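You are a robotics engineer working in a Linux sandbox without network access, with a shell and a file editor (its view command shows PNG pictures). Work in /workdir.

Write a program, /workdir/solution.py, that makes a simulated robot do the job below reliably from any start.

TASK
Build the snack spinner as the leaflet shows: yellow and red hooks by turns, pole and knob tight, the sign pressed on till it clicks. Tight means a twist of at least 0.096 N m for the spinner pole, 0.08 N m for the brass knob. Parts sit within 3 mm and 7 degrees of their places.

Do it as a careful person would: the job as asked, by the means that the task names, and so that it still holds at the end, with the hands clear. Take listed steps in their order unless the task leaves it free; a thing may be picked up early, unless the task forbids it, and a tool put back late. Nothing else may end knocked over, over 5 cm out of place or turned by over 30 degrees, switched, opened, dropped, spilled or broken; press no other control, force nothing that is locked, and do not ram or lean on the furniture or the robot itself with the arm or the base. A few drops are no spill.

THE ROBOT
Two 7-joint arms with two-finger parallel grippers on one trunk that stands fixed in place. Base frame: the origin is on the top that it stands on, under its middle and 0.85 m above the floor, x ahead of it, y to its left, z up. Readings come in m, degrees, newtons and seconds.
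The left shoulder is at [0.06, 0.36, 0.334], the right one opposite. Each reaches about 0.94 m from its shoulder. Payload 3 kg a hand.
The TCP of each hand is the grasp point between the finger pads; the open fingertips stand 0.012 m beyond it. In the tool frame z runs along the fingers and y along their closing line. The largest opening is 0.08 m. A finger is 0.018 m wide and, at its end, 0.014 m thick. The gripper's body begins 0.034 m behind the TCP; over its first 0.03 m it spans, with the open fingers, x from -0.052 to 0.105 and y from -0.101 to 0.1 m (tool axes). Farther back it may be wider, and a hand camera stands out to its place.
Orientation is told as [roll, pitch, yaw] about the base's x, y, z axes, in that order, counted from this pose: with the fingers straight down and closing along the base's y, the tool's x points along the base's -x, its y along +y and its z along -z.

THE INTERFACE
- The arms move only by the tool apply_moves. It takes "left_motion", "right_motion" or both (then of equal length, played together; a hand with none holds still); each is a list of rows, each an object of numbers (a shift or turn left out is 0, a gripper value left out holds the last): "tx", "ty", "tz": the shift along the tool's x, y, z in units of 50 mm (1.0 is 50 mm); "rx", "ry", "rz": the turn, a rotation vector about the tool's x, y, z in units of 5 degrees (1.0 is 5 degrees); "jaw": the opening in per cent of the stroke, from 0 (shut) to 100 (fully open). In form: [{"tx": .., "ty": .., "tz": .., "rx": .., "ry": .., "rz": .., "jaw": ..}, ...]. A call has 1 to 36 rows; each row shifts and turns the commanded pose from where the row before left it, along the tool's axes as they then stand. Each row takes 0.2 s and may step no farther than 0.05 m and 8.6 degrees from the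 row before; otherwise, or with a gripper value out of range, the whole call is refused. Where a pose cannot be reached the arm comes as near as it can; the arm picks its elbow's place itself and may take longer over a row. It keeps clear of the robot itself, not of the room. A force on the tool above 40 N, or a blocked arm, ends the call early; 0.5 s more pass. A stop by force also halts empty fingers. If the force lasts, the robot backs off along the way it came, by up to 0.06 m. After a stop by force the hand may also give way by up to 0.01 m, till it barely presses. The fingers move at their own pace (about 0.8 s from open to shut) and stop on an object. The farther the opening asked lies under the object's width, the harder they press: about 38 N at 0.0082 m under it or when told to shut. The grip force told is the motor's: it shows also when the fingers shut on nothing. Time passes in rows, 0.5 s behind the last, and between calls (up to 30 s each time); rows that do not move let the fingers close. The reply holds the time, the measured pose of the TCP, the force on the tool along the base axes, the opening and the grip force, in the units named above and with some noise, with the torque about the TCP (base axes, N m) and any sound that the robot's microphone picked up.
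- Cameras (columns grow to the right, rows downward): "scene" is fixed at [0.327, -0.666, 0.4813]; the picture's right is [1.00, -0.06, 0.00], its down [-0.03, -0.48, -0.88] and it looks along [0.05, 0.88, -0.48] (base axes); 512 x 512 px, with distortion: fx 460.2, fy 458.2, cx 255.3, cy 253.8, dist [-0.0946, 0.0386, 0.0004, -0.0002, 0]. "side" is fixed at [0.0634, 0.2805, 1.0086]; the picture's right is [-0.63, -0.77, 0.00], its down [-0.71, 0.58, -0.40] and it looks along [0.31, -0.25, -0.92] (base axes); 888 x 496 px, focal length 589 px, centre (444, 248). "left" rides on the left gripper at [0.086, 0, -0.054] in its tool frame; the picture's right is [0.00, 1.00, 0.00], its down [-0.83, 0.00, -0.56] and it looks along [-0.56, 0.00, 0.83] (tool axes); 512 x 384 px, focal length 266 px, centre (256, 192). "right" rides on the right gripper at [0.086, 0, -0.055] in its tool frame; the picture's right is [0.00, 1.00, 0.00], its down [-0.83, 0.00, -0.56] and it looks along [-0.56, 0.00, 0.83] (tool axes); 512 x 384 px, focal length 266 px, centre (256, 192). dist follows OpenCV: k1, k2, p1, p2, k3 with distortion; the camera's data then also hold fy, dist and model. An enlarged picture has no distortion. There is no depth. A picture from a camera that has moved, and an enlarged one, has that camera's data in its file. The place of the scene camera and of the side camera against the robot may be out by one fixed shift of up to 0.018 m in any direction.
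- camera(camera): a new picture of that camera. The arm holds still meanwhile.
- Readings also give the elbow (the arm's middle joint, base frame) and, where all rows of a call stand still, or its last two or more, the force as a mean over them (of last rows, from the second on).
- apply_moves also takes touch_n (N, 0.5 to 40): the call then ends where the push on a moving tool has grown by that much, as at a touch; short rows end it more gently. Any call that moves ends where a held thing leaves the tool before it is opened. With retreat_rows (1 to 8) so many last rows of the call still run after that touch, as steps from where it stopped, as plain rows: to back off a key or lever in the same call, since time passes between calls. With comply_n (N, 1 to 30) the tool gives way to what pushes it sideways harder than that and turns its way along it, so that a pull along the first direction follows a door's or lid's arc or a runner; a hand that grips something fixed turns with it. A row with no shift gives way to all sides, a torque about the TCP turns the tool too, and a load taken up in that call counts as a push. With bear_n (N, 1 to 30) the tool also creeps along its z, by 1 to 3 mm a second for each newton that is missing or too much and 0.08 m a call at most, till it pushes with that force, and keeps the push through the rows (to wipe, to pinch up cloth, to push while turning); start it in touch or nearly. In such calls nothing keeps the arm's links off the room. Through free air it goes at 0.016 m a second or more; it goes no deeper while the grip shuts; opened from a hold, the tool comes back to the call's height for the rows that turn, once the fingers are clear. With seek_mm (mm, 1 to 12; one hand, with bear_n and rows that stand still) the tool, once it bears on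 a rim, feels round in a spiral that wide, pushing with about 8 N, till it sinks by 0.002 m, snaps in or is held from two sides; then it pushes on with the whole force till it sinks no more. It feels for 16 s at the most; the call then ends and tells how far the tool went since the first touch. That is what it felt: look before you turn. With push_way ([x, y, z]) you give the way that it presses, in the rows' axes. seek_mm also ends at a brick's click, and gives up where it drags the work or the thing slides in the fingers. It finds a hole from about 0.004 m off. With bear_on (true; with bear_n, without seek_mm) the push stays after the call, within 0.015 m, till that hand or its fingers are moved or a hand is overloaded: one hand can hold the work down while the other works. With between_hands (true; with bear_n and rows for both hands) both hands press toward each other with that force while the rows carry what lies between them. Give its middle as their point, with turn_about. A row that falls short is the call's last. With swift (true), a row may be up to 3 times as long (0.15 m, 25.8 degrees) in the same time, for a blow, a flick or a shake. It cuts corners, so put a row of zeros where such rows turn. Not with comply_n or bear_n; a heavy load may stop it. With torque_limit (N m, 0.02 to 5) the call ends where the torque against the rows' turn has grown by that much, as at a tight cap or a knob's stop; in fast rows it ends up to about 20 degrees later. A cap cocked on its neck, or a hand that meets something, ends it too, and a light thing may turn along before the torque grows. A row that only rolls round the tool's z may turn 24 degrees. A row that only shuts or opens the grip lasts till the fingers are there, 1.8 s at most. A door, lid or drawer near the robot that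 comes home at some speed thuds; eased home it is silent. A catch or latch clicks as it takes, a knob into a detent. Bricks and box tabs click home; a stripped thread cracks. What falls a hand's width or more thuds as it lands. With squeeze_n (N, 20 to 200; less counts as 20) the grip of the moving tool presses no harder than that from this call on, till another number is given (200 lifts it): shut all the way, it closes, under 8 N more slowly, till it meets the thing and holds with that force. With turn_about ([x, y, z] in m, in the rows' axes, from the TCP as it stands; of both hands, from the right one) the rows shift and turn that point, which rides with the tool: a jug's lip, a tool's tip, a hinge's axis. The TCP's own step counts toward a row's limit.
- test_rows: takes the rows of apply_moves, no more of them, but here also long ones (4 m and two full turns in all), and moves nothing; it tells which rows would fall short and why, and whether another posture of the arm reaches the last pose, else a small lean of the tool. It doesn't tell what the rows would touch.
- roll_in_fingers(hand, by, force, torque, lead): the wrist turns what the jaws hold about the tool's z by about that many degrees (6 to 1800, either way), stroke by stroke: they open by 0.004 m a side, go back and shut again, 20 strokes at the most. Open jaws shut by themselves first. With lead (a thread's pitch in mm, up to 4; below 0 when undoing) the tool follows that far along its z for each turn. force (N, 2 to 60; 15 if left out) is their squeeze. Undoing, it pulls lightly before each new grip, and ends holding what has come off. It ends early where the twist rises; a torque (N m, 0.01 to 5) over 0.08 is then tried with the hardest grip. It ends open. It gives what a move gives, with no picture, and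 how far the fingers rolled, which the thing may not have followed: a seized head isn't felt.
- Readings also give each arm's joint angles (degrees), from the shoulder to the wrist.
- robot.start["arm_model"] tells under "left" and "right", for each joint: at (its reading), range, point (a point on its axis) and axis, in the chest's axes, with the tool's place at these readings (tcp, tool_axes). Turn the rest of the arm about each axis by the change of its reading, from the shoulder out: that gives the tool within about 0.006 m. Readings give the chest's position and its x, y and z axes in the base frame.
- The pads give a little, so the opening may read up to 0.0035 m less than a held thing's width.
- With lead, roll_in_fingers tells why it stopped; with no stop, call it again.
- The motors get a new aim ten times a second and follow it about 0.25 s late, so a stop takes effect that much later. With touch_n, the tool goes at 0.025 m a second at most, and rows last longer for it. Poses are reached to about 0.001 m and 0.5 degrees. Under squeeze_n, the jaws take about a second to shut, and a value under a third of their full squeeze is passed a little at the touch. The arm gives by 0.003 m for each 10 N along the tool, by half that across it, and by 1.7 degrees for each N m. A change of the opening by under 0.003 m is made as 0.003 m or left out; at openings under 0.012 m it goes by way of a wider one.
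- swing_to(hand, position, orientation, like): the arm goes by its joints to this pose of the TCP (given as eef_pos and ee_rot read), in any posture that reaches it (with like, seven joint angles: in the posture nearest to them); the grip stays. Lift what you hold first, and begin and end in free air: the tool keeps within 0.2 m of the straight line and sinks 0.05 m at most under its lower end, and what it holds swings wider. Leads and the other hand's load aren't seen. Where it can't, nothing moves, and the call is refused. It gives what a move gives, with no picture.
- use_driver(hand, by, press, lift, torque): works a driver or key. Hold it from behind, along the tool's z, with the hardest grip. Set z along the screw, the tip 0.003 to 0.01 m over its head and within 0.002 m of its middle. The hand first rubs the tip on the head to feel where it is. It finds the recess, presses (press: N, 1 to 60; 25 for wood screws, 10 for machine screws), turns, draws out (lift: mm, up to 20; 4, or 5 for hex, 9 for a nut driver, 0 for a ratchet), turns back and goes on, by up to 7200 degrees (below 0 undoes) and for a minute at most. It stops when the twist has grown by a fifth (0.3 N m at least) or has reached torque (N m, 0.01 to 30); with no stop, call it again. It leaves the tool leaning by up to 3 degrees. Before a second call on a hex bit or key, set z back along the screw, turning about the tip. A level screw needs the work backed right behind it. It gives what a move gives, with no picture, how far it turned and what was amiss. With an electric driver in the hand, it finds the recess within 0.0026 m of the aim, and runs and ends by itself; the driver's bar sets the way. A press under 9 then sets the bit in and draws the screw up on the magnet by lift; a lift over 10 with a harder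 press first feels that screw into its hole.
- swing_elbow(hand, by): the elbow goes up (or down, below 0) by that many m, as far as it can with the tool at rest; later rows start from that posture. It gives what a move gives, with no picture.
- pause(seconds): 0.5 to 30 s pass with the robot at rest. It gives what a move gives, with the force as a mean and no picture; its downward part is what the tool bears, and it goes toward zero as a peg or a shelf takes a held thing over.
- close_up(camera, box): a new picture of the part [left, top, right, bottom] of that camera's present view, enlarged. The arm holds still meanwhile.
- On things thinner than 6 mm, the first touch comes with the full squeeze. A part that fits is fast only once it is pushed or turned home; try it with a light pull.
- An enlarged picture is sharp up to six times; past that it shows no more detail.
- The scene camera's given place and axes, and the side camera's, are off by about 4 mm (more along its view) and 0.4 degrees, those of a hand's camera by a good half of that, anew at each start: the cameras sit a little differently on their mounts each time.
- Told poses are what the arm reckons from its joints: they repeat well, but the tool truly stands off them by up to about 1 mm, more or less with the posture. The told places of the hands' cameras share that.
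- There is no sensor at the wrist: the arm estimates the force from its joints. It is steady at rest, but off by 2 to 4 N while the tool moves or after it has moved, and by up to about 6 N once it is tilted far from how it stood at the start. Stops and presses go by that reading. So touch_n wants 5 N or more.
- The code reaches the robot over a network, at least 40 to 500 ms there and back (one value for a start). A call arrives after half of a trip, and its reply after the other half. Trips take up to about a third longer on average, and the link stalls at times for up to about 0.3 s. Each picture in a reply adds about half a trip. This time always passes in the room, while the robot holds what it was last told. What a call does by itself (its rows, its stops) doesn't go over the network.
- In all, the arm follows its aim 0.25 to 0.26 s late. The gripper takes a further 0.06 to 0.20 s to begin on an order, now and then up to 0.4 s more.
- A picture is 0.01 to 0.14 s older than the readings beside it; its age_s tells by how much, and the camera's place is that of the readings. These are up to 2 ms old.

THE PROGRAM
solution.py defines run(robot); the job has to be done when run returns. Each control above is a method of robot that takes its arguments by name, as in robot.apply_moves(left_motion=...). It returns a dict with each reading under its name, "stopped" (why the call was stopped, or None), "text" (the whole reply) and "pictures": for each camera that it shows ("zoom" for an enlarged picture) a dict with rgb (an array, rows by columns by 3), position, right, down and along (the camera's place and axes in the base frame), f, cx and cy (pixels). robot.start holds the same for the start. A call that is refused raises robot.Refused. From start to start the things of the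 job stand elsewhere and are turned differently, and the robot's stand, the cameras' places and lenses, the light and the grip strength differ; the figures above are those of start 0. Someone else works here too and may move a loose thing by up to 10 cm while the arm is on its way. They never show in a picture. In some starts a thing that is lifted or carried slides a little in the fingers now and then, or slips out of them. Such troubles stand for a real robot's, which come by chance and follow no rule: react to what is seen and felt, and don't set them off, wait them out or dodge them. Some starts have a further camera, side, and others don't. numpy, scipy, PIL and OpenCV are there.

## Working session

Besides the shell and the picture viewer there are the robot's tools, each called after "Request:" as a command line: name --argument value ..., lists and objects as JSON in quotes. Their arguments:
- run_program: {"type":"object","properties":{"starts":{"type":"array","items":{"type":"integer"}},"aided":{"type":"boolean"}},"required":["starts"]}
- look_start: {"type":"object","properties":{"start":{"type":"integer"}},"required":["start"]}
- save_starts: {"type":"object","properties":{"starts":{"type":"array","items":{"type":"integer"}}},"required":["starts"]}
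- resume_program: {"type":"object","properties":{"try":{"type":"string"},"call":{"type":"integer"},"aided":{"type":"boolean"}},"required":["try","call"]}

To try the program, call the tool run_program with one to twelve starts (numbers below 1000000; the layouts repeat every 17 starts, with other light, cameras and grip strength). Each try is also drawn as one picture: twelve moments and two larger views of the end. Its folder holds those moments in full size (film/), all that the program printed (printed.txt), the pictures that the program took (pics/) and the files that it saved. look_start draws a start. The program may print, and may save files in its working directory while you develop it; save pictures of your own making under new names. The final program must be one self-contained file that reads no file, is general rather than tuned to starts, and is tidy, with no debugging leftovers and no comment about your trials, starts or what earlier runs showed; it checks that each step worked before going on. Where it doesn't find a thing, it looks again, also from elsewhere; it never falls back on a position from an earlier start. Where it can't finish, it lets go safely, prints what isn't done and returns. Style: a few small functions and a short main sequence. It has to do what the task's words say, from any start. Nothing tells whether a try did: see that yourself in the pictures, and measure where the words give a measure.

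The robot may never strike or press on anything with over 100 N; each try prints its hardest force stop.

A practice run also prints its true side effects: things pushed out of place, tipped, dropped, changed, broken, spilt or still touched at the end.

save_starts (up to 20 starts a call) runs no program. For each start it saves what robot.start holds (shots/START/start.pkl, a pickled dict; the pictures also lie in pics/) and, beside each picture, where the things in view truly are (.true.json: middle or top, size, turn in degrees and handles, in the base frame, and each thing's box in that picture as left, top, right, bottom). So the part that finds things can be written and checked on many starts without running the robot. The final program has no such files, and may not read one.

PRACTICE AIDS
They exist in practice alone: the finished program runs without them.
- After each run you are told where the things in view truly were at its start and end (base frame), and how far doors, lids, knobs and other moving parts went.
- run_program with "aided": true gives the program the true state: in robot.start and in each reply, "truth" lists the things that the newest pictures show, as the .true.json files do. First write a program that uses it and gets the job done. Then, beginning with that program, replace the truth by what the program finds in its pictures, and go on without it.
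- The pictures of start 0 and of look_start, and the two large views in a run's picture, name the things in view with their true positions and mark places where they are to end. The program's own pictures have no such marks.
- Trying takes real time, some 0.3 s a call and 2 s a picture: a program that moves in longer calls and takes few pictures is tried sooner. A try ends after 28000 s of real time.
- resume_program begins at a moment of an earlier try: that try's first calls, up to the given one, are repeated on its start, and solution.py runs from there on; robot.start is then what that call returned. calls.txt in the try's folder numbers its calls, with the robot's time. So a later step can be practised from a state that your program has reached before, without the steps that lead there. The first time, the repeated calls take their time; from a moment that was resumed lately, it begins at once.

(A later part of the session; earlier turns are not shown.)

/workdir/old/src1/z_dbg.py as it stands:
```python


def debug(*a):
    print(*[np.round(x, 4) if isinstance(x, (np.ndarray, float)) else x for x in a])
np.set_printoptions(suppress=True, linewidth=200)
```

```bash
cd /workdir && cat src/a_geom.py src/b_arm.py
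```

```text
import itertools
import re

import cv2
import numpy as np
from scipy.spatial.transform import Rotation

inv, norm = np.linalg.inv, np.linalg.norm
X, Y, Z = 0, 1, 2
MM = 0.001
RANDOM = np.random.default_rng(0)


class Trouble(Exception):
    """A step did not work out."""


# ---------------------------------------------------------------- poses and solids

def shift(x=0.0, y=0.0, z=0.0):
    T = np.eye(4)
    T[:3, 3] = x, y, z
    return T


def turn(axis, degrees):
    """A turn about a coordinate axis; an array of angles gives a stack of poses."""
    a = np.radians(degrees)
    i, j = (axis + 1) % 3, (axis + 2) % 3
    T = np.zeros(np.shape(a) + (4, 4)) + np.eye(4)
    T[..., i, i] = T[..., j, j] = np.cos(a)
    T[..., j, i], T[..., i, j] = np.sin(a), -np.sin(a)
    return T


def pose(position, rotvec=(0, 0, 0)):
    T = shift(*position)
    T[:3, :3] = Rotation.from_rotvec(rotvec).as_matrix()
    return T


def rotvec_of(T):
    return Rotation.from_matrix(T[:3, :3]).as_rotvec()


def carry(T, points):
    """Points moved by a pose, or by each of a stack of poses."""
    return np.asarray(points) @ np.swapaxes(T[..., :3, :3], -1, -2) + T[..., None, :3, 3]


def unit(v):
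    return v / (norm(v, axis=-1, keepdims=True) + 1e-12)


def heading(v):
    return np.degrees(np.arctan2(v[1], v[0]))


def angle_between(a, b):
    return np.degrees(np.arccos(np.clip(unit(a) @ unit(b), -1, 1)))


def box(xs, ys, zs, at=np.eye(4)):
    low, high = np.array([xs, ys, zs], float).T
    return at @ shift(*(low + high) / 2), (high - low) / 2, False


def bar(xs, ys, zs, at=np.eye(4)):
    """A box given in millimetres."""
    return box(*np.array([xs, ys, zs]) * MM, at)


def rod(radius, z0, z1, at=np.eye(4)):
    """A cylinder along z, given in millimetres."""
    return at @ shift(z=(z0 + z1) / 2 * MM), np.array([radius, radius, (z1 - z0) / 2]) * MM, True


def placed(T, solids):
    return [(T @ at, half, is_round) for at, half, is_round in solids]


def gaps_to(balls, solids):
    """The gap between a set of balls (x, y, z, radius) and each of the solids."""
    at, half, is_round = map(np.array, zip(*solids))
    back = inv(at)[:, :3].astype(np.float32)
    centres = balls[..., :3].astype(np.float32)
    x, y, z = (abs(centres @ back[:, k, :3].T + back[:, k, 3]) for k in (X, Y, Z))
    sides = [p - h for p, h in zip((np.where(is_round, np.hypot(x, y), x), y, z), half.T.astype(np.float32))]
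    sides[Y] = np.where(is_round, sides[X], sides[Y])
    x, y, z = (np.maximum(side, 0) for side in sides)
    outside = np.sqrt(x * x + y * y * ~is_round + z * z)
    return (outside + np.minimum(np.maximum.reduce(sides), 0) - balls[..., 3:]).min(-2)


DOWN = turn(Y, 180)  # the tool with its fingers straight down


# ---------------------------------------------------------------- the arms

UPPER_ARM, FOREARM, WRIST = np.array([[0.0825, 0, 0.316], [-0.0825, 0, 0.384], [-0.088, 0, 0.207]])
CAMERA = shift(0.086, 0, -0.0545) @ turn(Y, -34.15) @ turn(Z, 90)  # x right, y down, z ahead

# Balls (x, y, z, radius) that wrap each link, with some room to spare.
COLUMN_BALLS = [(0, 0, z, 0.094) for z in np.linspace(-0.33, -0.05, 8)] + [(0, 0.06, 0, 0.08), (0, -0.06, 0, 0.08)]
UPPER_BALLS = [(0, 0, 0.08, 0.08), (0, 0, 0.16, 0.075), (0.03, 0, 0.24, 0.075),
               (0.0825, 0.05, 0.316, 0.075), (0.0825, -0.05, 0.316, 0.075)]
FORE_BALLS = [(-0.07, 0, 0.07, 0.075), (-0.0825, 0, 0.14, 0.075), (-0.0825, 0, 0.22, 0.085), (-0.0825, 0, 0.3, 0.085)]
WRIST_BALLS = [(0, 0.04, 0, 0.065), (0, -0.04, 0, 0.065), (-0.088, 0, -0.03, 0.06)]
HAND_BALLS = ([(0, y, z, 0.026) for y in np.linspace(-0.082, 0.082, 9) for z in (-0.055, -0.083)]
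              + [(-0.039, 0, z, 0.022) for z in (-0.06, -0.08)] + [(0.09, 0, -0.071, 0.026), (0.055, 0, -0.085, 0.015)]
              + [(0, 0, z, 0.052) for z in (-0.14, -0.18, -0.22)] + [(0.05, 0.05, -0.125, 0.03), (0.05, -0.05, -0.125, 0.03)])

FINGER_EDGES = [((8.79, 8.79), (9.47, 9.47), (-5, 8)), ((-7, 7), (8.35, 8.35), (-5.6, -5.6)), ((8.79, 8.79), (14.35, 14.35), (-5, 8)),
                ((8.79, 8.79), (3, 7), (-5.6, -5.6)), ((-8.79, -8.79), (1.5, 6), (-5.6, -5.6))]  # in mm from the middle of a pad
PARKED = np.array([0, -60, 0, 125, 0, 85, -45.0])
LOW_THINGS = box((0, 1), (-1, 1), (0, 0.035))  # whatever may lie on the table


def finger_balls(opening):
    tips = [(x, s * (opening / 2 + y), 0.009, 0.003) for s in (-1, 1) for x in (-0.006, 0.006) for y in (0.003, 0.011)]
    return tips + [(0, s * (opening / 2 + y), z, r) for s in (-1, 1) for y, z, r in ((0.007, 0, 0.01), (0.016, -0.02, 0.014))]


def hand_solids(opening):
    """The fingers and the palm, as far as they may hide things from a camera."""
    solids = [box((-0.021, 0.021), (-0.102, 0.102), (-0.1, -0.034))]
    for side in turn(Z, [0, 180]) @ shift(y=opening / 2):
        solids += [box((-0.0095, 0.0095), (0, 0.0145), (-0.007, 0.0125), side),
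                   box((-0.011, 0.011), (0.006, 0.027), (-0.035, -0.006), side)]
    return solids


def balls_around(solids):
    """Balls strung along the longest side of each solid."""
    balls = []
    for at, half, _ in solids:
        long, radius = half.argmax(), np.sort(half)[1]
        reach = half[long] - radius
        for s in np.linspace(-reach, reach, int(2 * reach / 0.02) + 2):
            balls.append((*(at[:3, 3] + s * at[:3, long]), radius))
    return balls


def moved_balls(T, balls):
    balls = np.asarray(balls, float)
    centres = carry(T, balls[:, :3])
    return np.concatenate([centres, np.broadcast_to(balls[:, 3:], centres.shape[:-1] + (1,))], -1)


def ball_gap(a, b):
    """Least gap between two sets of balls, for each posture."""
    squares = (a[..., :, None, :3] ** 2).sum(-1) + (b[..., None, :, :3] ** 2).sum(-1) - 2 * a[..., :3] @ np.swapaxes(b[..., :3], -1, -2)
    return (np.sqrt(abs(squares)) - a[..., :, None, 3] - b[..., None, :, 3]).min((-1, -2))


def crowding(gaps, wanted):
    """A cost for gaps that are narrower than wanted; it is prohibitive where there is no gap."""
    return (np.maximum(0, 1 - gaps / wanted) ** 2).sum(-1) + 99 * (gaps.min(-1) <= 0)


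class Arm:
    """One arm: its readings, kinematics, path planning and camera."""

    def __init__(self, cell, name):
        model = cell.readings["arm_model"][name]
        self.cell, self.robot, self.name = cell, cell.robot, name
        self.base = shift(*np.add(model["point"][0], cell.readings["chest position"]))
        self.sign = np.sign(model["axis"][0][2])
        self.low, self.high = np.array(model["range"], float).T
        self.first_picture, self.camera_error = cell.readings["pictures"][name], np.eye(4)
        self.held, self.grip, self.source = None, None, None  # the part carried, its pose in the tool frame and where it was taken

    def read(self, key):
        return np.array(self.cell.readings[f"{self.name}_{key}"], float)

    @property
    def joints(self):
        return self.read("joint angles")

    @property
    def tool(self):
        roll, pitch, yaw = self.read("ee_rot")
        return shift(*self.read("eef_pos")) @ turn(Z, yaw) @ turn(Y, pitch) @ turn(X, roll) @ DOWN

    @property
    def push(self):
        """The upward force on the tool."""
        return self.read("ft_force")[Z]

    @property
    def load(self):
        return placed(self.grip, self.held.shape.solids) if self.held else []

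    @property
    def other(self):
        return next(arm for arm in self.cell.arms if arm is not self)

    def links(self, q):
        """Poses of the upper arm, the forearm, the wrist and the tool."""
        a, b, c, d, e, f, g = np.moveaxis(q, -1, 0)
        upper = self.base @ turn(Z, self.sign * a) @ turn(Y, b) @ turn(Z, self.sign * c)
        fore = upper @ shift(*UPPER_ARM) @ turn(Y, d)
        wrist = fore @ shift(*FOREARM) @ turn(Z, self.sign * e) @ turn(Y, f)
        return upper, fore, wrist, wrist @ shift(*WRIST) @ turn(Z, self.sign * g)

    def postures(self, tool, step=8.0):
        """All postures that put the tool there, one for every few degrees of the last joint."""
        q7 = np.tile(np.arange(self.low[6], self.high[6], step), 2)
        wrist = inv(self.base) @ tool @ turn(Z, -self.sign * q7) @ shift(*-WRIST)
        span, a, b = wrist[:, :3, 3], norm(UPPER_ARM), norm(FOREARM)
        with np.errstate(invalid="ignore"):
            q4 = np.degrees(np.arccos(((span ** 2).sum(1) - a * a - b * b) / (2 * a * b))) + angle_between(UPPER_ARM, FOREARM)
            in_fore = turn(Y, -q4)[:, :3, :3] @ UPPER_ARM + FOREARM
            in_wrist = np.einsum("nij,ni->nj", wrist[:, :3, :3], span)
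            q5 = np.degrees(np.arcsin(-in_wrist[:, 1] / in_fore[:, 0]))
        q5[len(q5) // 2:] = 180 - q5[len(q5) // 2:]
        q6 = np.degrees(np.arctan2(in_fore[:, 0] * np.cos(np.radians(q5)), in_fore[:, 2]) - np.arctan2(in_wrist[:, 0], in_wrist[:, 2]))
        upper = wrist @ turn(Y, -q6) @ turn(Z, -q5) @ turn(Y, -q4)
        q1, q3 = np.degrees([np.arctan2(upper[:, 1, 2], upper[:, 0, 2]), np.arctan2(upper[:, 2, 1], -upper[:, 2, 0])])
        q2 = np.degrees(np.arccos(np.clip(upper[:, 2, 2], -1, 1)))
        q = np.c_[self.sign * q1, q2, self.sign * q3, q4, self.sign * q5, q6, q7]
        q = np.r_[q, q * [1, -1, 1, 1, 1, 1, 1] + [180, 0, 180, 0, 0, 0, 0]]
        middle = (self.low + self.high) / 2
        q = (q - middle + 180) % 360 - 180 + middle
        return q[self.slack(q) > 4]

    def slack(self, q):
        """Degrees left to the nearest joint limit."""
        return np.minimum(q - self.low, self.high - q).min(-1)

    def balls(self, q, fingers):
        upper, fore, wrist, tool = self.links(q)
        column = self.base @ turn(Z, self.sign * q[..., 0])
        return [moved_balls(T, b) for T, b in ((column, COLUMN_BALLS), (upper, UPPER_BALLS), (fore, FORE_BALLS),
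                                               (wrist, WRIST_BALLS), (tool, HAND_BALLS + fingers))]

    def fingers(self):
        """Balls that wrap the fingers and what they carry."""
        return finger_balls(self.read("width")) + balls_around(self.load)

    def clearance(self, q, fingers, solids, alone=False):
        """How far these postures keep from each solid, from the arm itself and from the other arm."""
        column, upper, fore, wrist, hand = self.balls(q, fingers)
        moving = np.concatenate([upper, fore, wrist, hand], -2)
        other = self.other.balls(self.other.joints, self.other.fingers())
        gaps = [ball_gap(hand, np.concatenate([column, upper], -2)) - 0.01, ball_gap(wrist, column) + 0.01,
                ball_gap(hand, fore[..., :3, :]) + 0.02, ball_gap(moving, other[0] if alone else np.concatenate(other)) - 0.01]
        return np.concatenate([gaps_to(moving, solids), np.stack(gaps, -1)], -1)

    def ease(self, q):
        """A cost that is low for an open posture with the elbow up."""
        elbow = self.links(q)[1][..., :3, 3]
        return (3 * (0.66 - elbow[..., 2]) + 0.6 * np.maximum(0, 1 - self.slack(q) / 20) + (q[..., 4] / 120) ** 2
                + (q[..., 2] / 150) ** 2 + (q[..., 0] / 200) ** 2 + ((q[..., 6] - (self.low[6] + self.high[6]) / 2) / 300) ** 2)

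    def choose(self, ways, costs=None, fingers=None, solids=None, alone=False, enough=3):
        """The ways that the arm can follow, best first, each as (cost, index, first posture).

        A way is a list of tool poses with short straight moves between them.
        """
        fingers, solids = fingers or self.fingers(), solids or self.cell.obstacles()
        costs = np.zeros(len(ways)) if costs is None else np.array(costs, float)
        hand_costs = np.zeros(len(ways))
        for i, way in enumerate(ways):
            steps = np.array([way[0]] + [T for a, b in itertools.pairwise(way) for T in list(between(a, b, 3))[1:]])
            hand_gaps = gaps_to(moved_balls(steps, HAND_BALLS), solids).min(0)
            finger_gaps = gaps_to(moved_balls(steps, fingers), solids).min(0)
            hand_costs[i] = crowding(hand_gaps - 0.003, 0.03) + crowding(finger_gaps, 0.008)
        costs, found = costs + hand_costs, []
        for i in np.argsort(costs, kind="stable"):
            if costs[i] > 50 or (len(found) >= enough and costs[i] + 1 > sorted(found)[enough - 1][0]):
                break
            q = self.postures(ways[i][0])
            first = q = q[np.argsort(self.ease(q))[:14]]
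            cost = np.zeros(len(q))
            for k, tool in enumerate(ways[i] if len(q) else ()):
                if k:
                    ahead = np.r_[self.postures(tool), [q[0] + 360]]
                    apart = abs(ahead[None] - q[:, None]).max(-1)
                    q, cost = ahead[apart.argmin(1)], cost + 99 * (apart.min(1) > 40)
                gaps = self.clearance(q, [], solids, alone)
                cost = np.maximum(cost, self.ease(q) + crowding(gaps, 0.03))
            cost += costs[i] + norm(first - self.joints, axis=1) / 600
            if len(cost) and cost.min() < 50:
                found.append((cost.min(), i, first[cost.argmin()]))
        return sorted(found, key=lambda f: f[0])

    def route(self, goal):
        """Postures that lead to the goal through free air: two random trees, joined and shortened."""
        fingers, solids = self.fingers(), self.cell.obstacles() + [LOW_THINGS]
        ends = np.array([self.joints, goal])
        end_gaps = self.clearance(ends, fingers, solids)

        def free(a, b):
            q = np.linspace(a, b, int(abs(b - a).max() / 2.5) + 2)
            near_ends = end_gaps - 0.002 + 0.0004 * norm(q[:, None] - ends, axis=-1)[..., None]
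            return (self.clearance(q, fingers, solids) > np.minimum(margin, near_ends.min(1))).all()

        trees, margin = [[[ends[0]]], [[goal]]], 0.025
        path = list(ends) if free(*ends) else None
        for k in range(1200):
            if path:
                break
            margin = max(0.01, 0.025 - k / 20000)
            mine, theirs = trees[k % 2], trees[1 - k % 2]
            aim = ends[0] + RANDOM.random() * (goal - ends[0]) + RANDOM.normal(0, 15 + k / 20, 7)
            aim = np.clip(aim, self.low + 6, self.high - 6)
            branch = min(mine, key=lambda b: norm(b[-1] - aim))
            aim = branch[-1] + (aim - branch[-1]) * min(1, RANDOM.uniform(10, 60) / norm(aim - branch[-1]))
            if free(branch[-1], aim):
                mine.append(branch + [aim])
                meet = min(theirs, key=lambda b: norm(b[-1] - aim))
                if free(aim, meet[-1]):
                    path = (mine[-1] + meet[::-1])[::-1 if k % 2 else 1]
        if not path:
            return None
        short = [0]
        while short[-1] < len(path) - 1:
            short.append(next(j for j in range(len(path) - 1, short[-1], -1) if j == short[-1] + 1 or free(path[short[-1]], path[j])))
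        return [q for a, b in itertools.pairwise(short)
                for q in np.linspace(path[a], path[b], int(abs(path[b] - path[a])[:6].max() / 50) + 2)[1:]]

    def call(self, control, **arguments):
        self.cell.readings.update(getattr(self.robot, control)(**arguments))
        self.cell.sounds += re.findall(r"heard: *(\w+)", self.cell.readings["text"])
        if self.held and self.read("width") < 0.003:
            lost, self.held = self.held, None
            raise Trouble(f"the {lost.name} slipped out of the fingers")
        return self.cell.readings["stopped"]

    def swing(self, goal):
        """Go to a posture through free air; tell whether the arm got there."""
        for _ in range(3):
            path = self.route(goal)
            if path is None:
                return False
            if all(self.hop(q) for q in path):
                return True
        return False

    def hop(self, q):
        """Go to a nearby posture by the joints or, where the robot declines that, by rows."""
        T = self.links(q)[3]
        angles = Rotation.from_matrix((T @ DOWN)[:3, :3]).as_euler("xyz", degrees=True)
        try:
            stopped = self.call("swing_to", hand=self.name, position=T[:3, 3].tolist(), orientation=angles.tolist(), like=q.tolist())
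        except self.robot.Refused:
            if abs(q - self.joints).max() > 25:
                return self.hop((q + self.joints) / 2) and self.hop(q)
            stopped = self.follow(self.links(np.linspace(self.joints, q, 17)[1:])[3])
        if stopped:
            raise Trouble(f"the {self.name} arm was stopped on its way: {stopped}")
        return abs(self.joints - q).max() < 20 and norm((self.tool - T)[:3, 3]) < 0.01

    def go(self, ways, costs=None, **limits):
        """Swing to the start of the best of these ways and tell which it was."""
        for _, i, q in self.choose(ways, costs, **limits)[:4]:
            if self.swing(q):
                return i
        raise Trouble(f"the {self.name} arm finds no way to where it is needed")

    def rows(self, rows, **options):
        return self.call("apply_moves", **{f"{self.name}_motion": rows}, **options)

    def follow(self, poses, **options):
        """Go through these poses, a row for each; tell why the move stopped early, if it did."""
        steps = [inv(a) @ b for a, b in itertools.pairwise([self.tool, *poses])]
        rows = [np.r_[T[:3, 3] / 0.05, np.degrees(rotvec_of(T)) / 5].tolist() for T in steps]
        return self.rows([dict(zip(("tx", "ty", "tz", "rx", "ry", "rz"), row)) for row in rows], **options)

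    def move(self, tool, step=0.03, **options):
        """Go straight to a pose, by rows of at most that step."""
        change = inv(self.tool) @ tool
        count = min(36, int(max(norm(change[:3, 3]) / step, norm(rotvec_of(change)) / 0.12)) + 1)
        return self.follow(list(between(self.tool, tool, count))[1:], **options)

    def settle(self, tool):
        """Go to a pose in free air and take out what the arm falls short by."""
        for _ in range(4):
            error = inv(self.tool) @ tool
            if norm(error[:3, 3]) < 0.0004 and norm(rotvec_of(error)) < 0.005:
                break
            if self.move(tool):
                raise Trouble(f"the {self.name} hand was stopped: {self.cell.readings['stopped']}")

    def feel(self, tool, force=6):
        """Go slowly to a pose, but stop at a touch; tell how far the tool is short of it."""
        for _ in range(4):
            before = self.tool
            if not self.move(tool, 0.003, touch_n=force) or norm((self.tool - before)[:3, 3]) < 0.0015:
                break
        return norm((tool - self.tool)[:3, 3])

    def roll(self, degrees, lead=0.0):
        """Turn about the tool's z, following a thread of that lead."""
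        count = int(abs(degrees) / 15) + 1
        if self.rows([{"rz": degrees / count / 5, "tz": degrees / count / 360 * lead / 0.05}] * count):
            raise Trouble(f"the {self.name} hand was stopped: {self.cell.readings['stopped']}")

    def view_from(self, tool):
        """What the hand's camera would take in with the tool at that pose."""
        screens = placed(tool, hand_solids(self.read("width")) + self.load)
        return View(self.first_picture, tool @ CAMERA @ self.camera_error, screens)

    def picture(self, point=None, radius=None, with_load=True):
        """A picture from the hand's camera; with a point, enlarged so that it just shows that radius round it."""
        if point is None:
            reply = self.robot.camera(camera=self.name)
        else:
            whole = self.view_from(self.tool)
            half = whole.size / 2 * np.clip(whole.f * radius / carry(inv(whole.eye), [point])[0, Z] / (whole.size[1] / 2), 1 / 6, 1)
            corner = np.clip(whole.project(point) - half, 0, whole.size - 2 * half).astype(int)
            reply = self.robot.close_up(camera=self.name, box=[int(v) for v in (*corner, *(corner + 2 * half))])
        picture = next(iter(reply["pictures"].values()))
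        screens = [s for arm in self.cell.arms for s in placed(arm.tool, hand_solids(arm.read("width")) + arm.load * with_load)]
        return View(picture, told_eye(picture) @ self.camera_error, screens)

    def calibrate(self):
        """Find how the camera sits on its mount, from the edges of the open fingers."""
        edges = Shape([], [bar(xs, np.sort(side * np.add(ys, 40)), zs) for xs, ys, zs in FINGER_EDGES for side in (-1, 1)])
        self.camera_error, tool = np.eye(4), self.tool
        views = [self.picture(point, 0.018) for point in carry(tool, [(0.005, 0.047, 0), (0.005, -0.047, 0)])]
        for view in views:
            view.screens = []
        poses = tool @ CAMERA @ grid((0.007, 0.007, 0.01), (0.001, 0.001, 0.002)) @ inv(CAMERA)
        starts = likeliest(poses, support(edges, tool, views, poses, 4), 6, [edges.low, edges.high], 0.001)
        T, quality = max((fit(edges, T, views, (0.004, 0.004, 0.004, 0.2, 0.2, 0.2), prior=tool) for T in starts), key=lambda found: found[1])
        self.camera_error = inv(views[0].eye) @ tool @ inv(T) @ views[0].eye
        debug("cal", self.name, quality, self.camera_error[:3, 3] * 1000, np.degrees(rotvec_of(self.camera_error)))
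        return quality > 0.5

    def park(self):
        if abs(self.joints - PARKED).max() > 10:
            self.swing(PARKED)

    def jaws(self, opening, squeeze=200):
        self.rows([{"jaw": float(np.clip(opening / 0.08 * 100, 0, 100))}], squeeze_n=squeeze)
        return float(self.read("width"))


def between(a, b, count):
    """Evenly spaced poses from a to b, both included."""
    change = inv(a) @ b
    return (a @ pose(change[:3, 3] * s, rotvec_of(change) * s) for s in np.linspace(0, 1, count + 1))
```

```bash
cd /workdir && cat src/c_view.py src/d_parts.py
```

```text
# ---------------------------------------------------------------- pictures

def told_eye(picture):
    eye = shift(*picture["position"])
    eye[:3, :3] = Rotation.from_matrix(np.transpose([picture[k] for k in ("right", "down", "along")])).as_matrix()
    return eye


class View:
    """A picture with the camera that took it."""

    def __init__(self, picture, eye, screens):
        self.picture, self.rgb = picture, picture["rgb"]
        self.eye, self.screens, self.blurred = eye, screens, {}
        self.f, self.centre = picture["f"], np.array([picture["cx"], picture["cy"]]) - 0.5
        self.size = np.array(self.rgb.shape[1::-1])

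    def project(self, points):
        p = (points - self.eye[:3, 3]) @ self.eye[:3, :3]
        return self.centre + self.f * p[..., :2] / np.maximum(p[..., 2:], 1e-4)

    def trace(self, T, edges):
        """Where the edges of a part at that pose lie in the picture, and their normals there."""
        pixels = self.project(carry(T, edges[:, :3]))
        along = unit(self.project(carry(T, edges[:, :3] + 1e-4 * edges[:, 3:])) - pixels)
        return pixels, along[..., ::-1] * [1, -1]

    def rays(self, pixels):
        flat = (np.asarray(pixels, float) - self.centre) / self.f
        return unit(np.concatenate([flat, np.ones(flat.shape[:-1] + (1,))], -1)) @ self.eye[:3, :3].T

    def at_height(self, pixels, z):
        rays = self.rays(pixels)
        return self.eye[:3, 3] + rays * (z - self.eye[2, 3]) / np.minimum(rays[..., 2:], -1e-3)

    def sample(self, pixels, blur):
        if blur not in self.blurred:
            self.blurred[blur] = cv2.GaussianBlur(np.sqrt(self.rgb.astype(np.float32) + 8) * 16, (0, 0), blur)
        pixels = pixels.astype(np.float32)
        return cv2.remap(self.blurred[blur], pixels[..., 0], pixels[..., 1], cv2.INTER_LINEAR, borderMode=cv2.BORDER_REPLICATE)

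    def coloured(self, hues, saturation=0.3):
        """The pixels with a hue in that range, once the colour cast is taken out."""
        rgb = cv2.GaussianBlur(self.rgb.astype(np.float32), (0, 0), 1) + 4
        hsv = cv2.cvtColor(rgb / np.median(rgb / rgb.mean(-1, keepdims=True), (0, 1)), cv2.COLOR_RGB2HSV)
        return ((hsv[..., 0] - hues[0]) % 360 < hues[1] - hues[0]) & (hsv[..., 1] > saturation)

    def shows(self, points, border=4):
        pixels = self.project(points)
        return ((pixels > border) & (pixels < self.size - border)).all(-1)


def passage(points, eye, solid, growth):
    """Where the ways from the points to the eye enter and leave a solid, as shares of their length."""
    at, half, is_round = solid
    half = half + growth
    p = (points - at[:3, 3]) @ at[:3, :3]
    d = (eye - points) @ at[:3, :3] + 1e-12
    low, high = np.sort([(-half - p) / d, (half - p) / d], 0)
    enter, leave = np.maximum(low.max(1), 0), np.minimum(high.min(1), 1)
    if is_round:
        a, b = (d[:, :2] ** 2).sum(1), (p[:, :2] * d[:, :2]).sum(1)
        root = np.sqrt(np.maximum(b * b - a * ((p[:, :2] ** 2).sum(1) - half[0] ** 2), 0))
        enter, leave = np.maximum(enter, (-b - root) / a), np.minimum(leave, (-b + root) / a)
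    return enter, leave


def hidden(points, eye, solids):
    """Which points lie behind one of the solids, seen from the eye."""
    return np.any([np.less(*passage(points, eye, solid, -0.0001)) for solid in solids] + [np.zeros(len(points), bool)], 0)


def line(a, b, spacing):
    """Points along a straight edge, each followed by the edge's direction."""
    a, b = np.array(a, float), np.array(b, float)
    count = int(norm(b - a) / spacing)
    return np.c_[a + np.outer((np.arange(count) + 0.5) / max(count, 1), b - a), np.tile(unit(b - a), (count, 1))]


def edges_of(solid, eye, spacing):
    """The rims, corners and outline of a solid."""
    at, half, is_round = solid
    if is_round:
        radius, _, height = half
        a = np.linspace(0, 2 * np.pi, int(2 * np.pi * radius / spacing) + 6, endpoint=False)
        edges = [np.c_[radius * np.cos(a), radius * np.sin(a), z + 0 * a, -np.sin(a), np.cos(a), 0 * a] for z in {-height, height}]
        x, y, _ = carry(inv(at), [eye])[0]
        for side in (-1, 1) if np.hypot(x, y) > radius else ():
            b = np.arctan2(y, x) + side * np.arccos(radius / np.hypot(x, y))
            edges.append(line(*[(radius * np.cos(b), radius * np.sin(b), z) for z in (-height, height)], spacing))
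    else:
        corners = sorted(set(itertools.product(*zip(-half, half))))
        edges = [line(a, b, spacing) for a, b in itertools.combinations(corners, 2) if np.count_nonzero(np.subtract(a, b)) == 1]
    edges = np.concatenate(edges)
    return np.c_[carry(at, edges[:, :3]), edges[:, 3:] @ at[:3, :3].T]


class Shape:
    """A part: its solids, and the holes in them."""

    def __init__(self, solids, holes=()):
        self.solids, self.holes = list(solids), list(holes)
        corners = np.concatenate([carry(at, [half, -half]) for at, half, _ in self.solids or self.holes])
        self.low, self.high = corners.min(0), corners.max(0)
        self.middle, self.radius = (self.low + self.high) / 2, (self.high - self.low).max() / 2
        self.points = np.concatenate([edges_of(solid, np.zeros(3), self.radius / 10)[:, :3] for solid in self.solids or self.holes])

    def extent(self, T):
        """The middle of the part at that pose, and a radius that takes it in with room to spare."""
        return carry(T, [self.middle])[0], self.radius + 0.012

    def moved(self, T):
        return Shape(placed(T, self.solids), placed(T, self.holes))

    def exposed(self, T, view, screens):
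        """How well the view can show the part: 1 if all of it is in the picture and little of it behind the screens."""
        points = carry(T, self.points)
        return np.mean(view.shows(points)) * min(1, np.mean(~hidden(points, view.eye[:3, 3], view.screens + screens)) / 0.7)

    def outline(self, T, view, screens=()):
        """Points on the edges that the view shows, each followed by its edge's direction, in the part's frame."""
        eye = carry(inv(T), [view.eye[:3, 3]])[0]
        spacing = max(0.0003, 5 * norm(eye - self.middle) / view.f)
        edges = [edges_of(solid, eye, spacing) for solid in self.solids]
        exits = [edge[:, :3] for edge in edges]
        for hole in self.holes:
            edges.append(edges_of(hole, eye, spacing))
            inside = edges[-1][:, :3]
            exits.append(inside + passage(inside, eye, hole, 0.00001)[1][:, None] * (eye - inside))
        edges, exits = np.concatenate(edges), np.concatenate(exits)
        covered = hidden(exits, eye, self.solids + placed(inv(T), view.screens + list(screens)))
        return edges[view.shows(carry(T, edges[:, :3])) & ~covered]


def rarity(normals):
    """Weights under which the short ends of a long part count as much as its sides."""
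    return np.minimum(1, 25 / ((normals @ normals.T) ** 16).sum(1))


def find_edges(view, pixels, normals, reach):
    """For each pixel the offset along its normal to the likeliest edge, and how clear that edge is (0 to 1)."""
    steps = np.arange(-reach - 2, reach + 3) * 1.0
    along = normals[:, ::-1] * [1, -1]
    spots = pixels[:, None] + steps[:, None] * normals[:, None]
    profiles = [view.sample(spots + s * along[:, None], 0.9 if reach < 8 else 1.4) for s in (-2, 0, 2)]
    slope = norm(sum(profile[:, 2:] - profile[:, :-2] for profile in profiles), axis=-1) / 6
    askew = norm(profiles[2] - profiles[0], axis=-1)[:, 2:-2] / 4
    left, middle, right = slope[:, :-2], slope[:, 1:-1], slope[:, 2:]
    clear = middle ** 2 / (middle ** 2 + (1.5 * askew) ** 2 + 2.5 ** 2) * (middle >= left) * (middle >= right)
    best = (clear * middle ** 0.25 * np.exp(-(steps[2:-2] / reach) ** 2)).argmax(1)
    pick = np.arange(len(best)), best
    offset = steps[2:-2][best] + 0.5 * (left - right)[pick] / np.minimum((left - 2 * middle + right)[pick], -1e-6)
    return offset, clear[pick]


def fit(shape, T, views, play, screens=(), prior=None):
    """Refine a part's pose until its edges lie on those in the views.

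    play holds how far the part may be from its prior pose: along (m) and about (degrees) its own x, y and z.
    The result is the pose and the share of the edges that were found there.
    """
    prior = T if prior is None else prior
    weight = 1 / np.maximum(np.r_[play[:3], np.radians(play[3:])], 1e-7) ** 2
    quality = 0.0
    for reach in (8, 5, 3, 2, 2):
        slopes, gaps, clears, shares = [], [], [], []
        for view in views:
            edges = shape.outline(T, view, screens)
            if len(edges) == 0:
                continue
            pixels, normals = view.trace(T, edges)
            offset, clear = find_edges(view, pixels, normals, reach)
            nudged = view.project(carry(T @ NUDGES, edges[:, :3]))
            slopes.append(((nudged - pixels) * normals).sum(-1).T / 1e-6)
            gaps.append(offset)
            clears.append(clear)
            shares.append(rarity(normals))
        if sum(map(len, gaps)) < 15:
            return T, 0.0
        slopes, gaps, clears, shares = map(np.concatenate, (slopes, gaps, clears, shares))
        away = inv(prior) @ T
        away, step = np.r_[away[:3, 3], rotvec_of(away)], np.zeros(6)
        for scale in reach * np.array([1, 0.6, 0.4, 0.3]):
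            trust = 0.3 * shares * clears / (1 + ((gaps - slopes @ step) / scale) ** 2) ** 2
            step = np.linalg.solve(slopes.T * trust @ slopes + np.diag(weight), slopes.T * trust @ gaps - weight * away)
        T = T @ pose(step[:3], step[3:])
        quality = (clears * np.exp(-(gaps - slopes @ step) ** 2 / 3)) @ shares / (shares.sum() + 10)
    return T, quality


NUDGES = np.array([pose(v[:3], v[3:]) for v in np.eye(6) * 1e-6])


def grid(reach, step):
    """Shifts up to that far along x, y and z."""
    axes = [np.arange(-round(r / s), round(r / s) + 1) * s for r, s in np.broadcast(reach, step)]
    return np.array([shift(*p) for p in itertools.product(*axes)])


def support(shape, T, views, poses, blur, screens=()):
    """For each of the poses, all near T, how much contrast there is along the part's edges."""
    score = np.zeros(len(poses))
    for view in views:
        edges = shape.outline(T, view, screens)
        if len(edges):
            shares = np.cumsum(rarity(view.trace(T, edges)[1]))
            pixels, normals = view.trace(poses, edges[np.unique(np.searchsorted(shares, np.linspace(0, shares[-1], 80)))])
            across, along = (norm(view.sample(pixels + blur * way, blur) - view.sample(pixels - blur * way, blur), axis=-1)
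                             for way in (normals, normals[..., ::-1] * [1, -1]))
            score += (across ** 2 / (across ** 2 + (2 * along) ** 2 + 10 ** 2)).sum(1) / (pixels.shape[1] + 5)
    return score


def likeliest(poses, scores, count, marks, apart):
    """The best few of the poses, such that some of the marks lie that far apart between any two."""
    poses, best = poses[np.argsort(-scores)[:3000]], []
    while len(poses) and len(best) < count:
        best.append(poses[0])
        poses = poses[norm(carry(poses, marks) - carry(poses[0], marks), axis=-1).max(1) > apart]
    return best


def fits(shape, guesses, views, moves, play, screens=()):
    """Fit the part from the first guess and from the likeliest of the poses that moves() gives round each guess."""
    poses = [moves(T) for T in guesses]
    scores = [support(shape, T, views, near, 4, screens) for T, near in zip(guesses, poses)]
    pixel = norm(views[0].eye[:3, 3] - carry(guesses[0], [shape.middle])) / views[0].f
    starts = likeliest(np.concatenate(poses), np.concatenate(scores), 6, [shape.low, shape.high], 12 * pixel)
    return [fit(shape, T, views, play, screens) for T in guesses[:1] + starts]


def best_fit(shape, guess, views, poses, play, screens=()):
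    """The pose near the guess that fits best, and its quality."""
    def merit(found):
        away = inv(guess) @ found[0]
        return found[1] - 0.03 * np.log1p((np.r_[away[:3, 3], np.degrees(rotvec_of(away))] / play) ** 2).sum()

    return max(fits(shape, [guess], views, lambda _: poses, play, screens), key=merit)


# ---------------------------------------------------------------- the parts

FOOT = Shape([rod(84.8, 0, 8.5), rod(4, 22, 33.8), rod(3, 33.8, 36)])
DOME = [rod(84.8, 0, 10.5), rod(81.5, 0, 13.3), rod(73, 0, 15.3), rod(60, 0, 22)]  # the foot as the fingers meet it
POLE = Shape([rod(12.6, 0, 22.5), rod(8, 22.5, 145), rod(13.9, 145, 150), rod(5, 150, 182), rod(3, 182, 191.5)])
RING = Shape([rod(13, 0.6, 7.4), rod(12.4, 0, 8)], [rod(5.5, 0, 8)])
HUB = Shape([rod(29, 0, 22)], [rod(5.45, 0, 22)] + [bar((15, 23), (-4, 4), (22, 22), turn(Z, a)) for a in range(0, 360, 60)])
KNOB = Shape([rod(12.9, 0, 29.2), rod(3.2, 29.2, 40.7)], [rod(3, 0, 0), rod(12.95, 13.8, 13.8)])
HOOK = Shape([bar((-3.7, 46), (-3.9, 3.9), (0, 15.8)), bar((-3.8, 3.8), (-3.8, 3.8), (-12.6, 0)), bar((-2.6, 2.6), (-2.6, 2.6), (-15, -14.5)),
              rod(1.5, 46, 94, shift(z=0.008) @ turn(Y, 90)), rod(1.5, 0, 14.1, shift(0.094, 0, 0.008) @ turn(Y, 45))])
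SIGN = Shape([bar((-44, 44), (-2.4, 2.4), (14.5, 64)), rod(7.2, 0, 14.5)])
PEGS = [(30, -45), (90, 0), (0, 25), (-80, 35), (-80, -35)]
PART_BOARD = Shape([bar((-125, 125), (-75, 75), (0, 10))] + [rod(3.5, 10, 21, shift(x * MM, y * MM)) for x, y in PEGS])
HOOK_BOARD = Shape([bar((-30, 140), (-125, 125), (-21, 0))])
LEAFLET = Shape([bar((0, 0), (-210, 210), (0, 297), turn(Y, 28))])

RED, YELLOW, GREEN, TEAL = (-12, 12), (30, 55), (120, 155), (160, 195)
ALL_ROUND = np.arange(0, 360, 15)


def lying(level, yaws=(0,), tilt=0, axis=Y):
    """Ways to lie on the table: tilted about an axis, turned by the yaws, with the main solid's middle that many mm up."""
    return [shift(z=level * MM) @ turn(Z, yaw) @ turn(axis, tilt) for yaw in yaws]


def grips(height, tilts, x=0.0):
    """Tool poses from above with the fingertips that many mm over the part's base, each with its cost."""
    return [(shift(x * MM, 0, height * MM + 0.008 * np.cos(a) + 0.009 * abs(np.sin(a))) @ DOWN @ turn(Y, tilt) @ shift(z=-0.004), abs(tilt) / 40)
            for tilt, a in zip(tilts, np.radians(tilts))]


class Part:
    """A thing on the table. Its frame has z up as it sits on the spinner, and its origin at its base."""

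    def __init__(self, name, shape, rests, hues=None, width=0.0, holds=(), spins=(0,), depth=0.0):
        self.name, self.shape, self.hues = name, shape, hues
        self.mark = shape.solids[0][0][:3, 3]  # the middle of its main solid
        self.rests = [T @ shift(*-self.mark) for T in rests]  # the ways it may lie
        self.width, self.holds = width * MM, holds  # where the fingers take it
        self.spins = turn(Z, spins)  # the turns that leave it the same to the fingers
        self.depth = depth * MM  # how far it goes down from its first touch to its seat
        tilt = np.degrees(0.003 / shape.radius)
        self.play = np.array([0.005, 0.005, 0.005, tilt, tilt, tilt] if holds else [0.005, 0.005, 0.0005, 0.02, 0.02, tilt])
        self.base, self.place = None, None  # what it sits on, if it moves with that, and its pose there

    @property
    def pose(self):
        if self.base is None:
            return self.place
        return None if self.base.pose is None else self.base.pose @ self.place

    @pose.setter
    def pose(self, T):
        self.place = T if self.base is None else inv(self.base.pose) @ T

    @property
    def solids(self):
        return [] if self.pose is None else placed(self.pose, self.shape.solids)
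```

```bash
cd /workdir && cat src/d2_find.py src/z_dbg.py main.py
```

```text
FINE, COARSE = range(0, 360, 4), range(0, 360, 45)
KNOB_HOLDS = [(shift(z=z) @ DOWN @ turn(Y, side * tilt) @ shift(z=-back), abs(tilt - 60) / 60 + 300 * (back - 0.006)) for side in (1, -1)
              for tilt, z, back in ((0, 0.012, 0.006), (45, 0.016, 0.006), (60, 0.016, 0.006), (75, 0.016, 0.006), (90, 0.016, 0.006), (90, 0.013, 0.009))]
HOOK_HOLDS = [(shift(0.017) @ turn(Z, side) @ hold, cost) for side in (0, 180) for hold, cost in grips(2.5, [0, 15, -15, 30, -30])]
HUB_RESTS = [T @ turn(Z, a) for T in lying(19) + lying(19, COARSE, 17) for a in (0, 15, 30, 45)]


class Cell:
    """The robot and what it knows of the things around it."""

    def __init__(self, robot):
        self.robot, self.readings, self.sounds = robot, dict(robot.start), []
        self.arms = [Arm(self, "right"), Arm(self, "left")]
        self.leaflet = Part("leaflet", LEAFLET, lying(131, range(-21, 22, 3)))
        self.part_board = Part("part board", PART_BOARD, [])
        self.hook_board = Part("hook board", HOOK_BOARD, [])
        self.foot = Part("spinner foot", FOOT, lying(4.25))
        self.pole = Part("spinner pole", POLE, lying(19), None, 10, grips(153, [0]), ALL_ROUND, 9.5)
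        self.ring = Part("bearing ring", RING, lying(9) + lying(10, COARSE, 30), None, 26, grips(1.5, [0, 15, -15, 30, 45]), ALL_ROUND, 42)
        self.hub = Part("hub", HUB, HUB_RESTS, GREEN, 58, grips(4, [0, 15, -15, 30]), ALL_ROUND, 34)
        self.knob = Part("brass knob", KNOB, lying(19, range(0, 360, 8), 90) + lying(20), YELLOW, 26, KNOB_HOLDS, ALL_ROUND, 4)
        self.sign = Part("sign", SIGN, lying(47, range(0, 180, 6)), TEAL, 6, grips(42, [0, 15, -15]), [0, 180], 11)
        self.hooks = [Part(f"{colour} hook", HOOK, lying(29, FINE), hues, 7.8, HOOK_HOLDS, [0], 15)
                      for colour, hues in (("yellow", YELLOW), ("red", RED)) for _ in range(3)]
        self.parts = [self.foot, self.hub, self.sign, self.knob, *self.hooks, self.pole, self.ring, self.part_board, self.hook_board]
        self.room = []  # what stands round the work
        self.unseen = [box((0.15, 1), (-1, 1), (0, 0.3)), box((0.19, 1), (0.52, 1), (0, 2))]  # avoided until it has been looked at

    def spinner(self, but=None):
        """The foot and all that is on it, as one part."""
        shapes = [FOOT] + [part.shape.moved(part.place) for part in self.parts if part.base is self.foot and part is not but]
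        whole = Part("spinner", Shape([s for shape in shapes for s in shape.solids], [h for shape in shapes for h in shape.holes]), [])
        whole.pose = self.foot.pose
        return whole

    def screens(self, but=()):
        return [solid for part in self.parts if part not in but for solid in part.solids]

    def obstacles(self, but=()):
        dome = [] if self.foot.pose is None else placed(self.foot.pose, DOME)
        return LIMITS + self.unseen + self.room + dome + self.screens(but)


# The table, the wall behind it, the height that the arms keep under, and the robot's mast with its foot.
LIMITS = [box((-1, 1), (-2, 2), (-1, 0)), box((0.68, 1), (-2, 2), (0, 2)), box((0.12, 1), (-2, 2), (0.9, 2)),
          box((-0.4, 0.02), (-0.03, 0.03), (0, 1)), box((-0.3, 0.05), (-0.05, 0.05), (0, 0.12))]


# ---------------------------------------------------------------- finding things

# Places for a hand's camera: x, y, z, the way that it faces and how far it looks up from straight down.
LOOKOUTS = [(0.3, -0.1, 0.48, 0, 8), (0.3, 0.3, 0.48, 0, 8), (0.2, 0.05, 0.58, 0, 30), (0.5, -0.1, 0.48, 180, 20),
            (0.35, 0.2, 0.48, -90, 20), (0.33, -0.3, 0.48, 90, 20), (0.2, 0.15, 0.58, 0, 30), (0.2, -0.15, 0.48, 0, 0)]


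def scan(part, view, screens):
    """The likeliest poses of the part on the table, judged from a whole picture."""
    step = max(0.0025, part.shape.solids[0][1].max() / 18)
    spots = np.stack(np.meshgrid(np.arange(0.05, 0.66, step), np.arange(-0.45, 0.65, step), [0.025]), -1).reshape(-1, 3)
    spots = spots[view.shows(spots)]
    spots = spots[~hidden(spots, view.eye[:3, 3], view.screens + screens)] * [1, 1, 0]
    tint, bare = view.coloured(part.hues) if part.hues else None, View(view.picture, view.eye, [])
    poses, scores = [np.zeros((0, 4, 4))], [[]]
    for rest in part.rests:
        likely = spots[view.shows(spots[:, None] + carry(rest, [part.shape.low, part.shape.high, part.mark])).all(1)]
        if part.hues:
            columns, rows = view.project(likely + carry(rest, [part.mark])).round().astype(int).T
            likely = likely[tint[rows, columns]]
        tiles = np.floor(likely / (40 * step)) @ (1, 100, 0)
        for tile in np.unique(tiles):
            poses.append(rest + np.pad(likely[tiles == tile, :, None], ((0, 0), (0, 1), (3, 0))))
            scores.append(support(part.shape, poses[-1].mean(0), [bare], poses[-1], 0.6 + 200 * step))
    return likeliest(np.concatenate(poses), np.concatenate(scores), 14, [part.mark], min(0.03, part.shape.radius))


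def overlap(part, T, view):
    """How well the part at that pose covers a patch of its colour, from 0 to 1."""
    tint, eye = view.coloured(part.hues)[::3, ::3], view.eye[:3, 3]
    pixels = 3 * np.stack(np.indices(tint.shape)[::-1], -1).reshape(-1, 2)
    inside = hidden(eye + 2 * view.rays(pixels), eye, placed(T, part.shape.solids)).reshape(tint.shape)
    near = cv2.dilate(inside.astype(np.uint8), np.ones((21, 21))) > 0
    return (tint & inside).sum() / (1 + (inside | tint & near).sum())


def recognise(part, guess, view, screens):
    """Try all the ways that the part may lie near the guess; give the best merit and its pose."""
    spot = shift(*carry(guess, [part.mark])[0, :2])
    step = 4 * norm(view.eye[:3, 3] - spot[:3, 3]) / view.f
    moves = grid((5 * step, 5 * step, 0), step)
    found = fits(part.shape, [guess] + [spot @ rest for rest in part.rests], [view], lambda T: moves @ T, part.play, screens)
    return max(((quality * part.shape.exposed(T, view, screens) ** 2 * (0.4 + overlap(part, T, view) if part.hues else 1), T)
                for T, quality in found), key=lambda f: f[0])


def look_for(cell, arm, view, wanted):
    """Zoom in on the likely places for these parts, which look alike, and give a pose to those that are found."""
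    part, screens, found = wanted[0], cell.room + cell.screens(), []
    taken = [twin.pose for twin in cell.parts if twin.name == part.name and twin.pose is not None]

    def best(least):
        poses = np.array(taken + [T for merit, T in found if merit > least]).reshape(-1, 4, 4)
        merits = np.array([9] * len(taken) + [merit for merit, _ in found if merit > least])
        return likeliest(poses, merits, len(taken + wanted), [part.mark], 0.015)[len(taken):]

    for guess in scan(part, view, cell.room):
        zoom = arm.picture(*part.shape.extent(guess))
        found.append(recognise(part, guess, zoom, screens))
        if found[-1][0] > 0.3: keep("%s %.2f" % (part.name, found[-1][0]), [zoom], part.shape, found[-1][1])
        if len(best(0.5)) == len(wanted):
            break
    debug("  look", part.name, np.array([m for m, _ in found]), *[np.r_[carry(T, [part.shape.middle])[0] * 1000, angle_between(T[:3, 2], np.eye(3)[2])].round() for T in best(0.35)])
    for twin, T in zip(wanted, best(0.35)):
        twin.pose = T


def survey(cell, parts, lookouts=LOOKOUTS):
    """Look over the table from one place after the other until these parts are found."""
    for part in parts:
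        part.base = part.place = None
    for x, y, z, yaw, pitch in lookouts:
        arm = cell.arms[y > 0.1]
        arm.other.park()
        if not arm.held:
            arm.jaws(0)
        try:
            arm.go([[shift(x, y, z) @ turn(Z, yaw) @ DOWN @ turn(Y, -pitch) @ turn(Z, 90) @ inv(CAMERA)]])
        except Trouble:
            continue
        view = arm.picture()
        for _, twins in itertools.groupby([part for part in parts if part.pose is None], lambda part: part.name):
            look_for(cell, arm, view, list(twins))
        if all(part.pose is not None for part in parts):
            return view
    raise Trouble("not found: " + ", ".join(part.name for part in parts if part.pose is None))


def bottles_in(view):
    """The space taken by the green bottles on the right, as a list of solids."""
    count, labels, stats, _ = cv2.connectedComponentsWithStats(view.coloured((70, 170), 0.15).astype(np.uint8))
    glass = np.isin(labels, [k for k in range(1, count) if stats[k, cv2.CC_STAT_AREA] > 0.012 * labels.size])
    y = view.at_height(np.argwhere(glass)[:, ::-1], 0)[:, Y]
    return [box((0.2, 1), (-1, np.percentile(y[y < -0.1], 99.9)), (0, 0.28))] if (y < -0.1).any() else []


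def find_hooks(cell):
    """Find the hooks, and by them their board."""
    survey(cell, cell.hooks, LOOKOUTS[1:] + LOOKOUTS[:1])
    x, y, _ = np.median([hook.pose[:3, 3] for hook in cell.hooks], 0)
    cell.hook_board.pose = shift(x, y, 0.021) @ turn(Z, heading(sum(hook.pose[:3, X] for hook in cell.hooks)))
    for hook in cell.hooks:
        hook.base, hook.pose = cell.hook_board, hook.pose


def look_round(cell):
    """Set up the cameras, then find the parts and what stands round them."""
    for arm in cell.arms:
        arm.move(shift(*np.minimum(0, (0.5, 0.36, 9) - arm.tool[:3, 3])) @ arm.tool)
        if not arm.calibrate():
            arm.park()
            if not arm.calibrate():
                raise Trouble(f"the {arm.name} camera does not show its fingers")
    view = survey(cell, [cell.leaflet], LOOKOUTS[2:] + LOOKOUTS[:2])
    cell.room = bottles_in(view) + [box((-0.003, 0.2), (-0.215, 0.215), (0, 0.3), cell.leaflet.pose @ turn(Y, 28))]
    survey(cell, [cell.foot, cell.hub, cell.sign, cell.knob, cell.pole, cell.ring])
    boards = shift(*cell.sign.pose[:2, 3]) @ turn(Z, heading(cell.sign.pose[:3, X]) + np.array([90, -90])) @ shift(*np.multiply(PEGS[1], -MM))
    cell.part_board.pose = min(boards, key=lambda T: norm(carry(T, [(*PEGS[0], 0)] * np.array(MM)) - cell.pole.pose[:3, 3]))
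    find_hooks(cell)
    cell.room.append(box((0.19, 1), (cell.hook_board.pose[Y, 3] + 0.118, 1), (0, 2)))  # the rack beside the table
    cell.unseen = []
    debug("room", [(at[:3, 3] + half * [0, s, 0]).round(3) for (at, half, _), s in zip(cell.room, (1, 0, -1))])


import pickle
LOG = []
def debug(*a):
    with open('log.txt', 'a') as f: _print(*[np.round(x, 2) if isinstance(x, (np.ndarray, float)) else x for x in a], file=f)
_print = print
def print(*a, **k):
    _print(*a, **k); debug('!!', *a)
np.set_printoptions(suppress=True, linewidth=200)
def keep(tag, views, shape, T):
    for v in views:
        im = v.rgb[:, :, ::-1].copy()
        p = shape.outline(T, v)[:, :3]
        for u in v.project(carry(T, p)): cv2.circle(im, tuple(int(x * 16) for x in u), 12, (255, 0, 255), -1, cv2.LINE_AA, 4)
        cv2.putText(im, '%d %s' % (len(LOG), tag), (3, 14), 0, 0.5, (0, 255, 255), 1)
        cv2.imwrite('k%03d.jpg' % len(LOG), im); LOG.append(0)
def say(A,tag):
    r=A.cell.readings; t=r['text']
    debug('  '+tag,'t=%.0f'%r['time_s'],(A.tool[:3,3]*1000).round(1),'F',A.read('ft_force').round(1),'w',A.read('width')*1000,'g',A.read('grip_force'),'|',str(r['stopped'])[:70],'|',' '.join(l for l in t.split('\n') if not l.startswith(('left_','right_','time_s','chest','right joints','left joints','stopped in row')))[:200])
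def truths(c,cam='scene'):
    return {t['name']:t for t in c.robot.camera(camera=cam).get('truth',[])}

class Counted:
    def __init__(s, robot, n=0): s.__dict__.update(r=robot, n=n)
    def __getattr__(s, k):
        v = getattr(s.r, k)
        if k in ('start', 'Refused'): return v
        def f(*a, **kw):
            out = v(*a, **kw); s.__dict__['n'] += 1
            return out
        return f
def save_state(c, step):
    ps = c.parts + [c.leaflet]
    st = dict(step=step, n=c.robot.n, readings=c.readings, poses=[(p.base and ps.index(p.base), p.place) for p in ps],
              arms=[{k: (ps.index(v) if isinstance(v, Part) else v) for k, v in a.__dict__.items() if k not in ('cell', 'robot')} for a in c.arms],
              extra={k: v for k, v in c.__dict__.items() if k not in ('robot', 'readings', 'arms', 'parts', 'hooks') and not isinstance(v, Part)})
    pickle.dump(st, open('ck%d.pkl' % step, 'wb')); debug('== checkpoint', step, 'call', c.robot.n, 't', c.readings['time_s'])
def load_state(robot, path):
    st = pickle.load(open(path, 'rb'))
    class S: start = dict(st['readings'], pictures=dict(left=None, right=None))
    c = Cell(S); c.robot = Counted(robot, st['n']); ps = c.parts + [c.leaflet]
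    for p, (b, T) in zip(ps, st['poses']): p.base, p.place = None if b is None else ps[b], T
    for a, d in zip(c.arms, st['arms']):
        a.__dict__.update(d); a.robot = c.robot; a.held = None if a.held is None else ps[a.held]
    c.__dict__.update(st['extra'])
    return c, st['step']


def run(robot):
    if RESUME:
        cell, first = load_state(robot, RESUME)
    else:
        cell, first = Cell(Counted(robot)), 0
        look_round(cell)
    try:
        for k, step in enumerate(plan(cell)):
            if first <= k < LAST:
                save_state(cell, k)
                persist(cell, *step)
        save_state(cell, min(k + 1, LAST))
        print("DONE")
    except Trouble as trouble:
        print("FAILED", trouble)
    for arm in cell.arms:
        arm.park()
```

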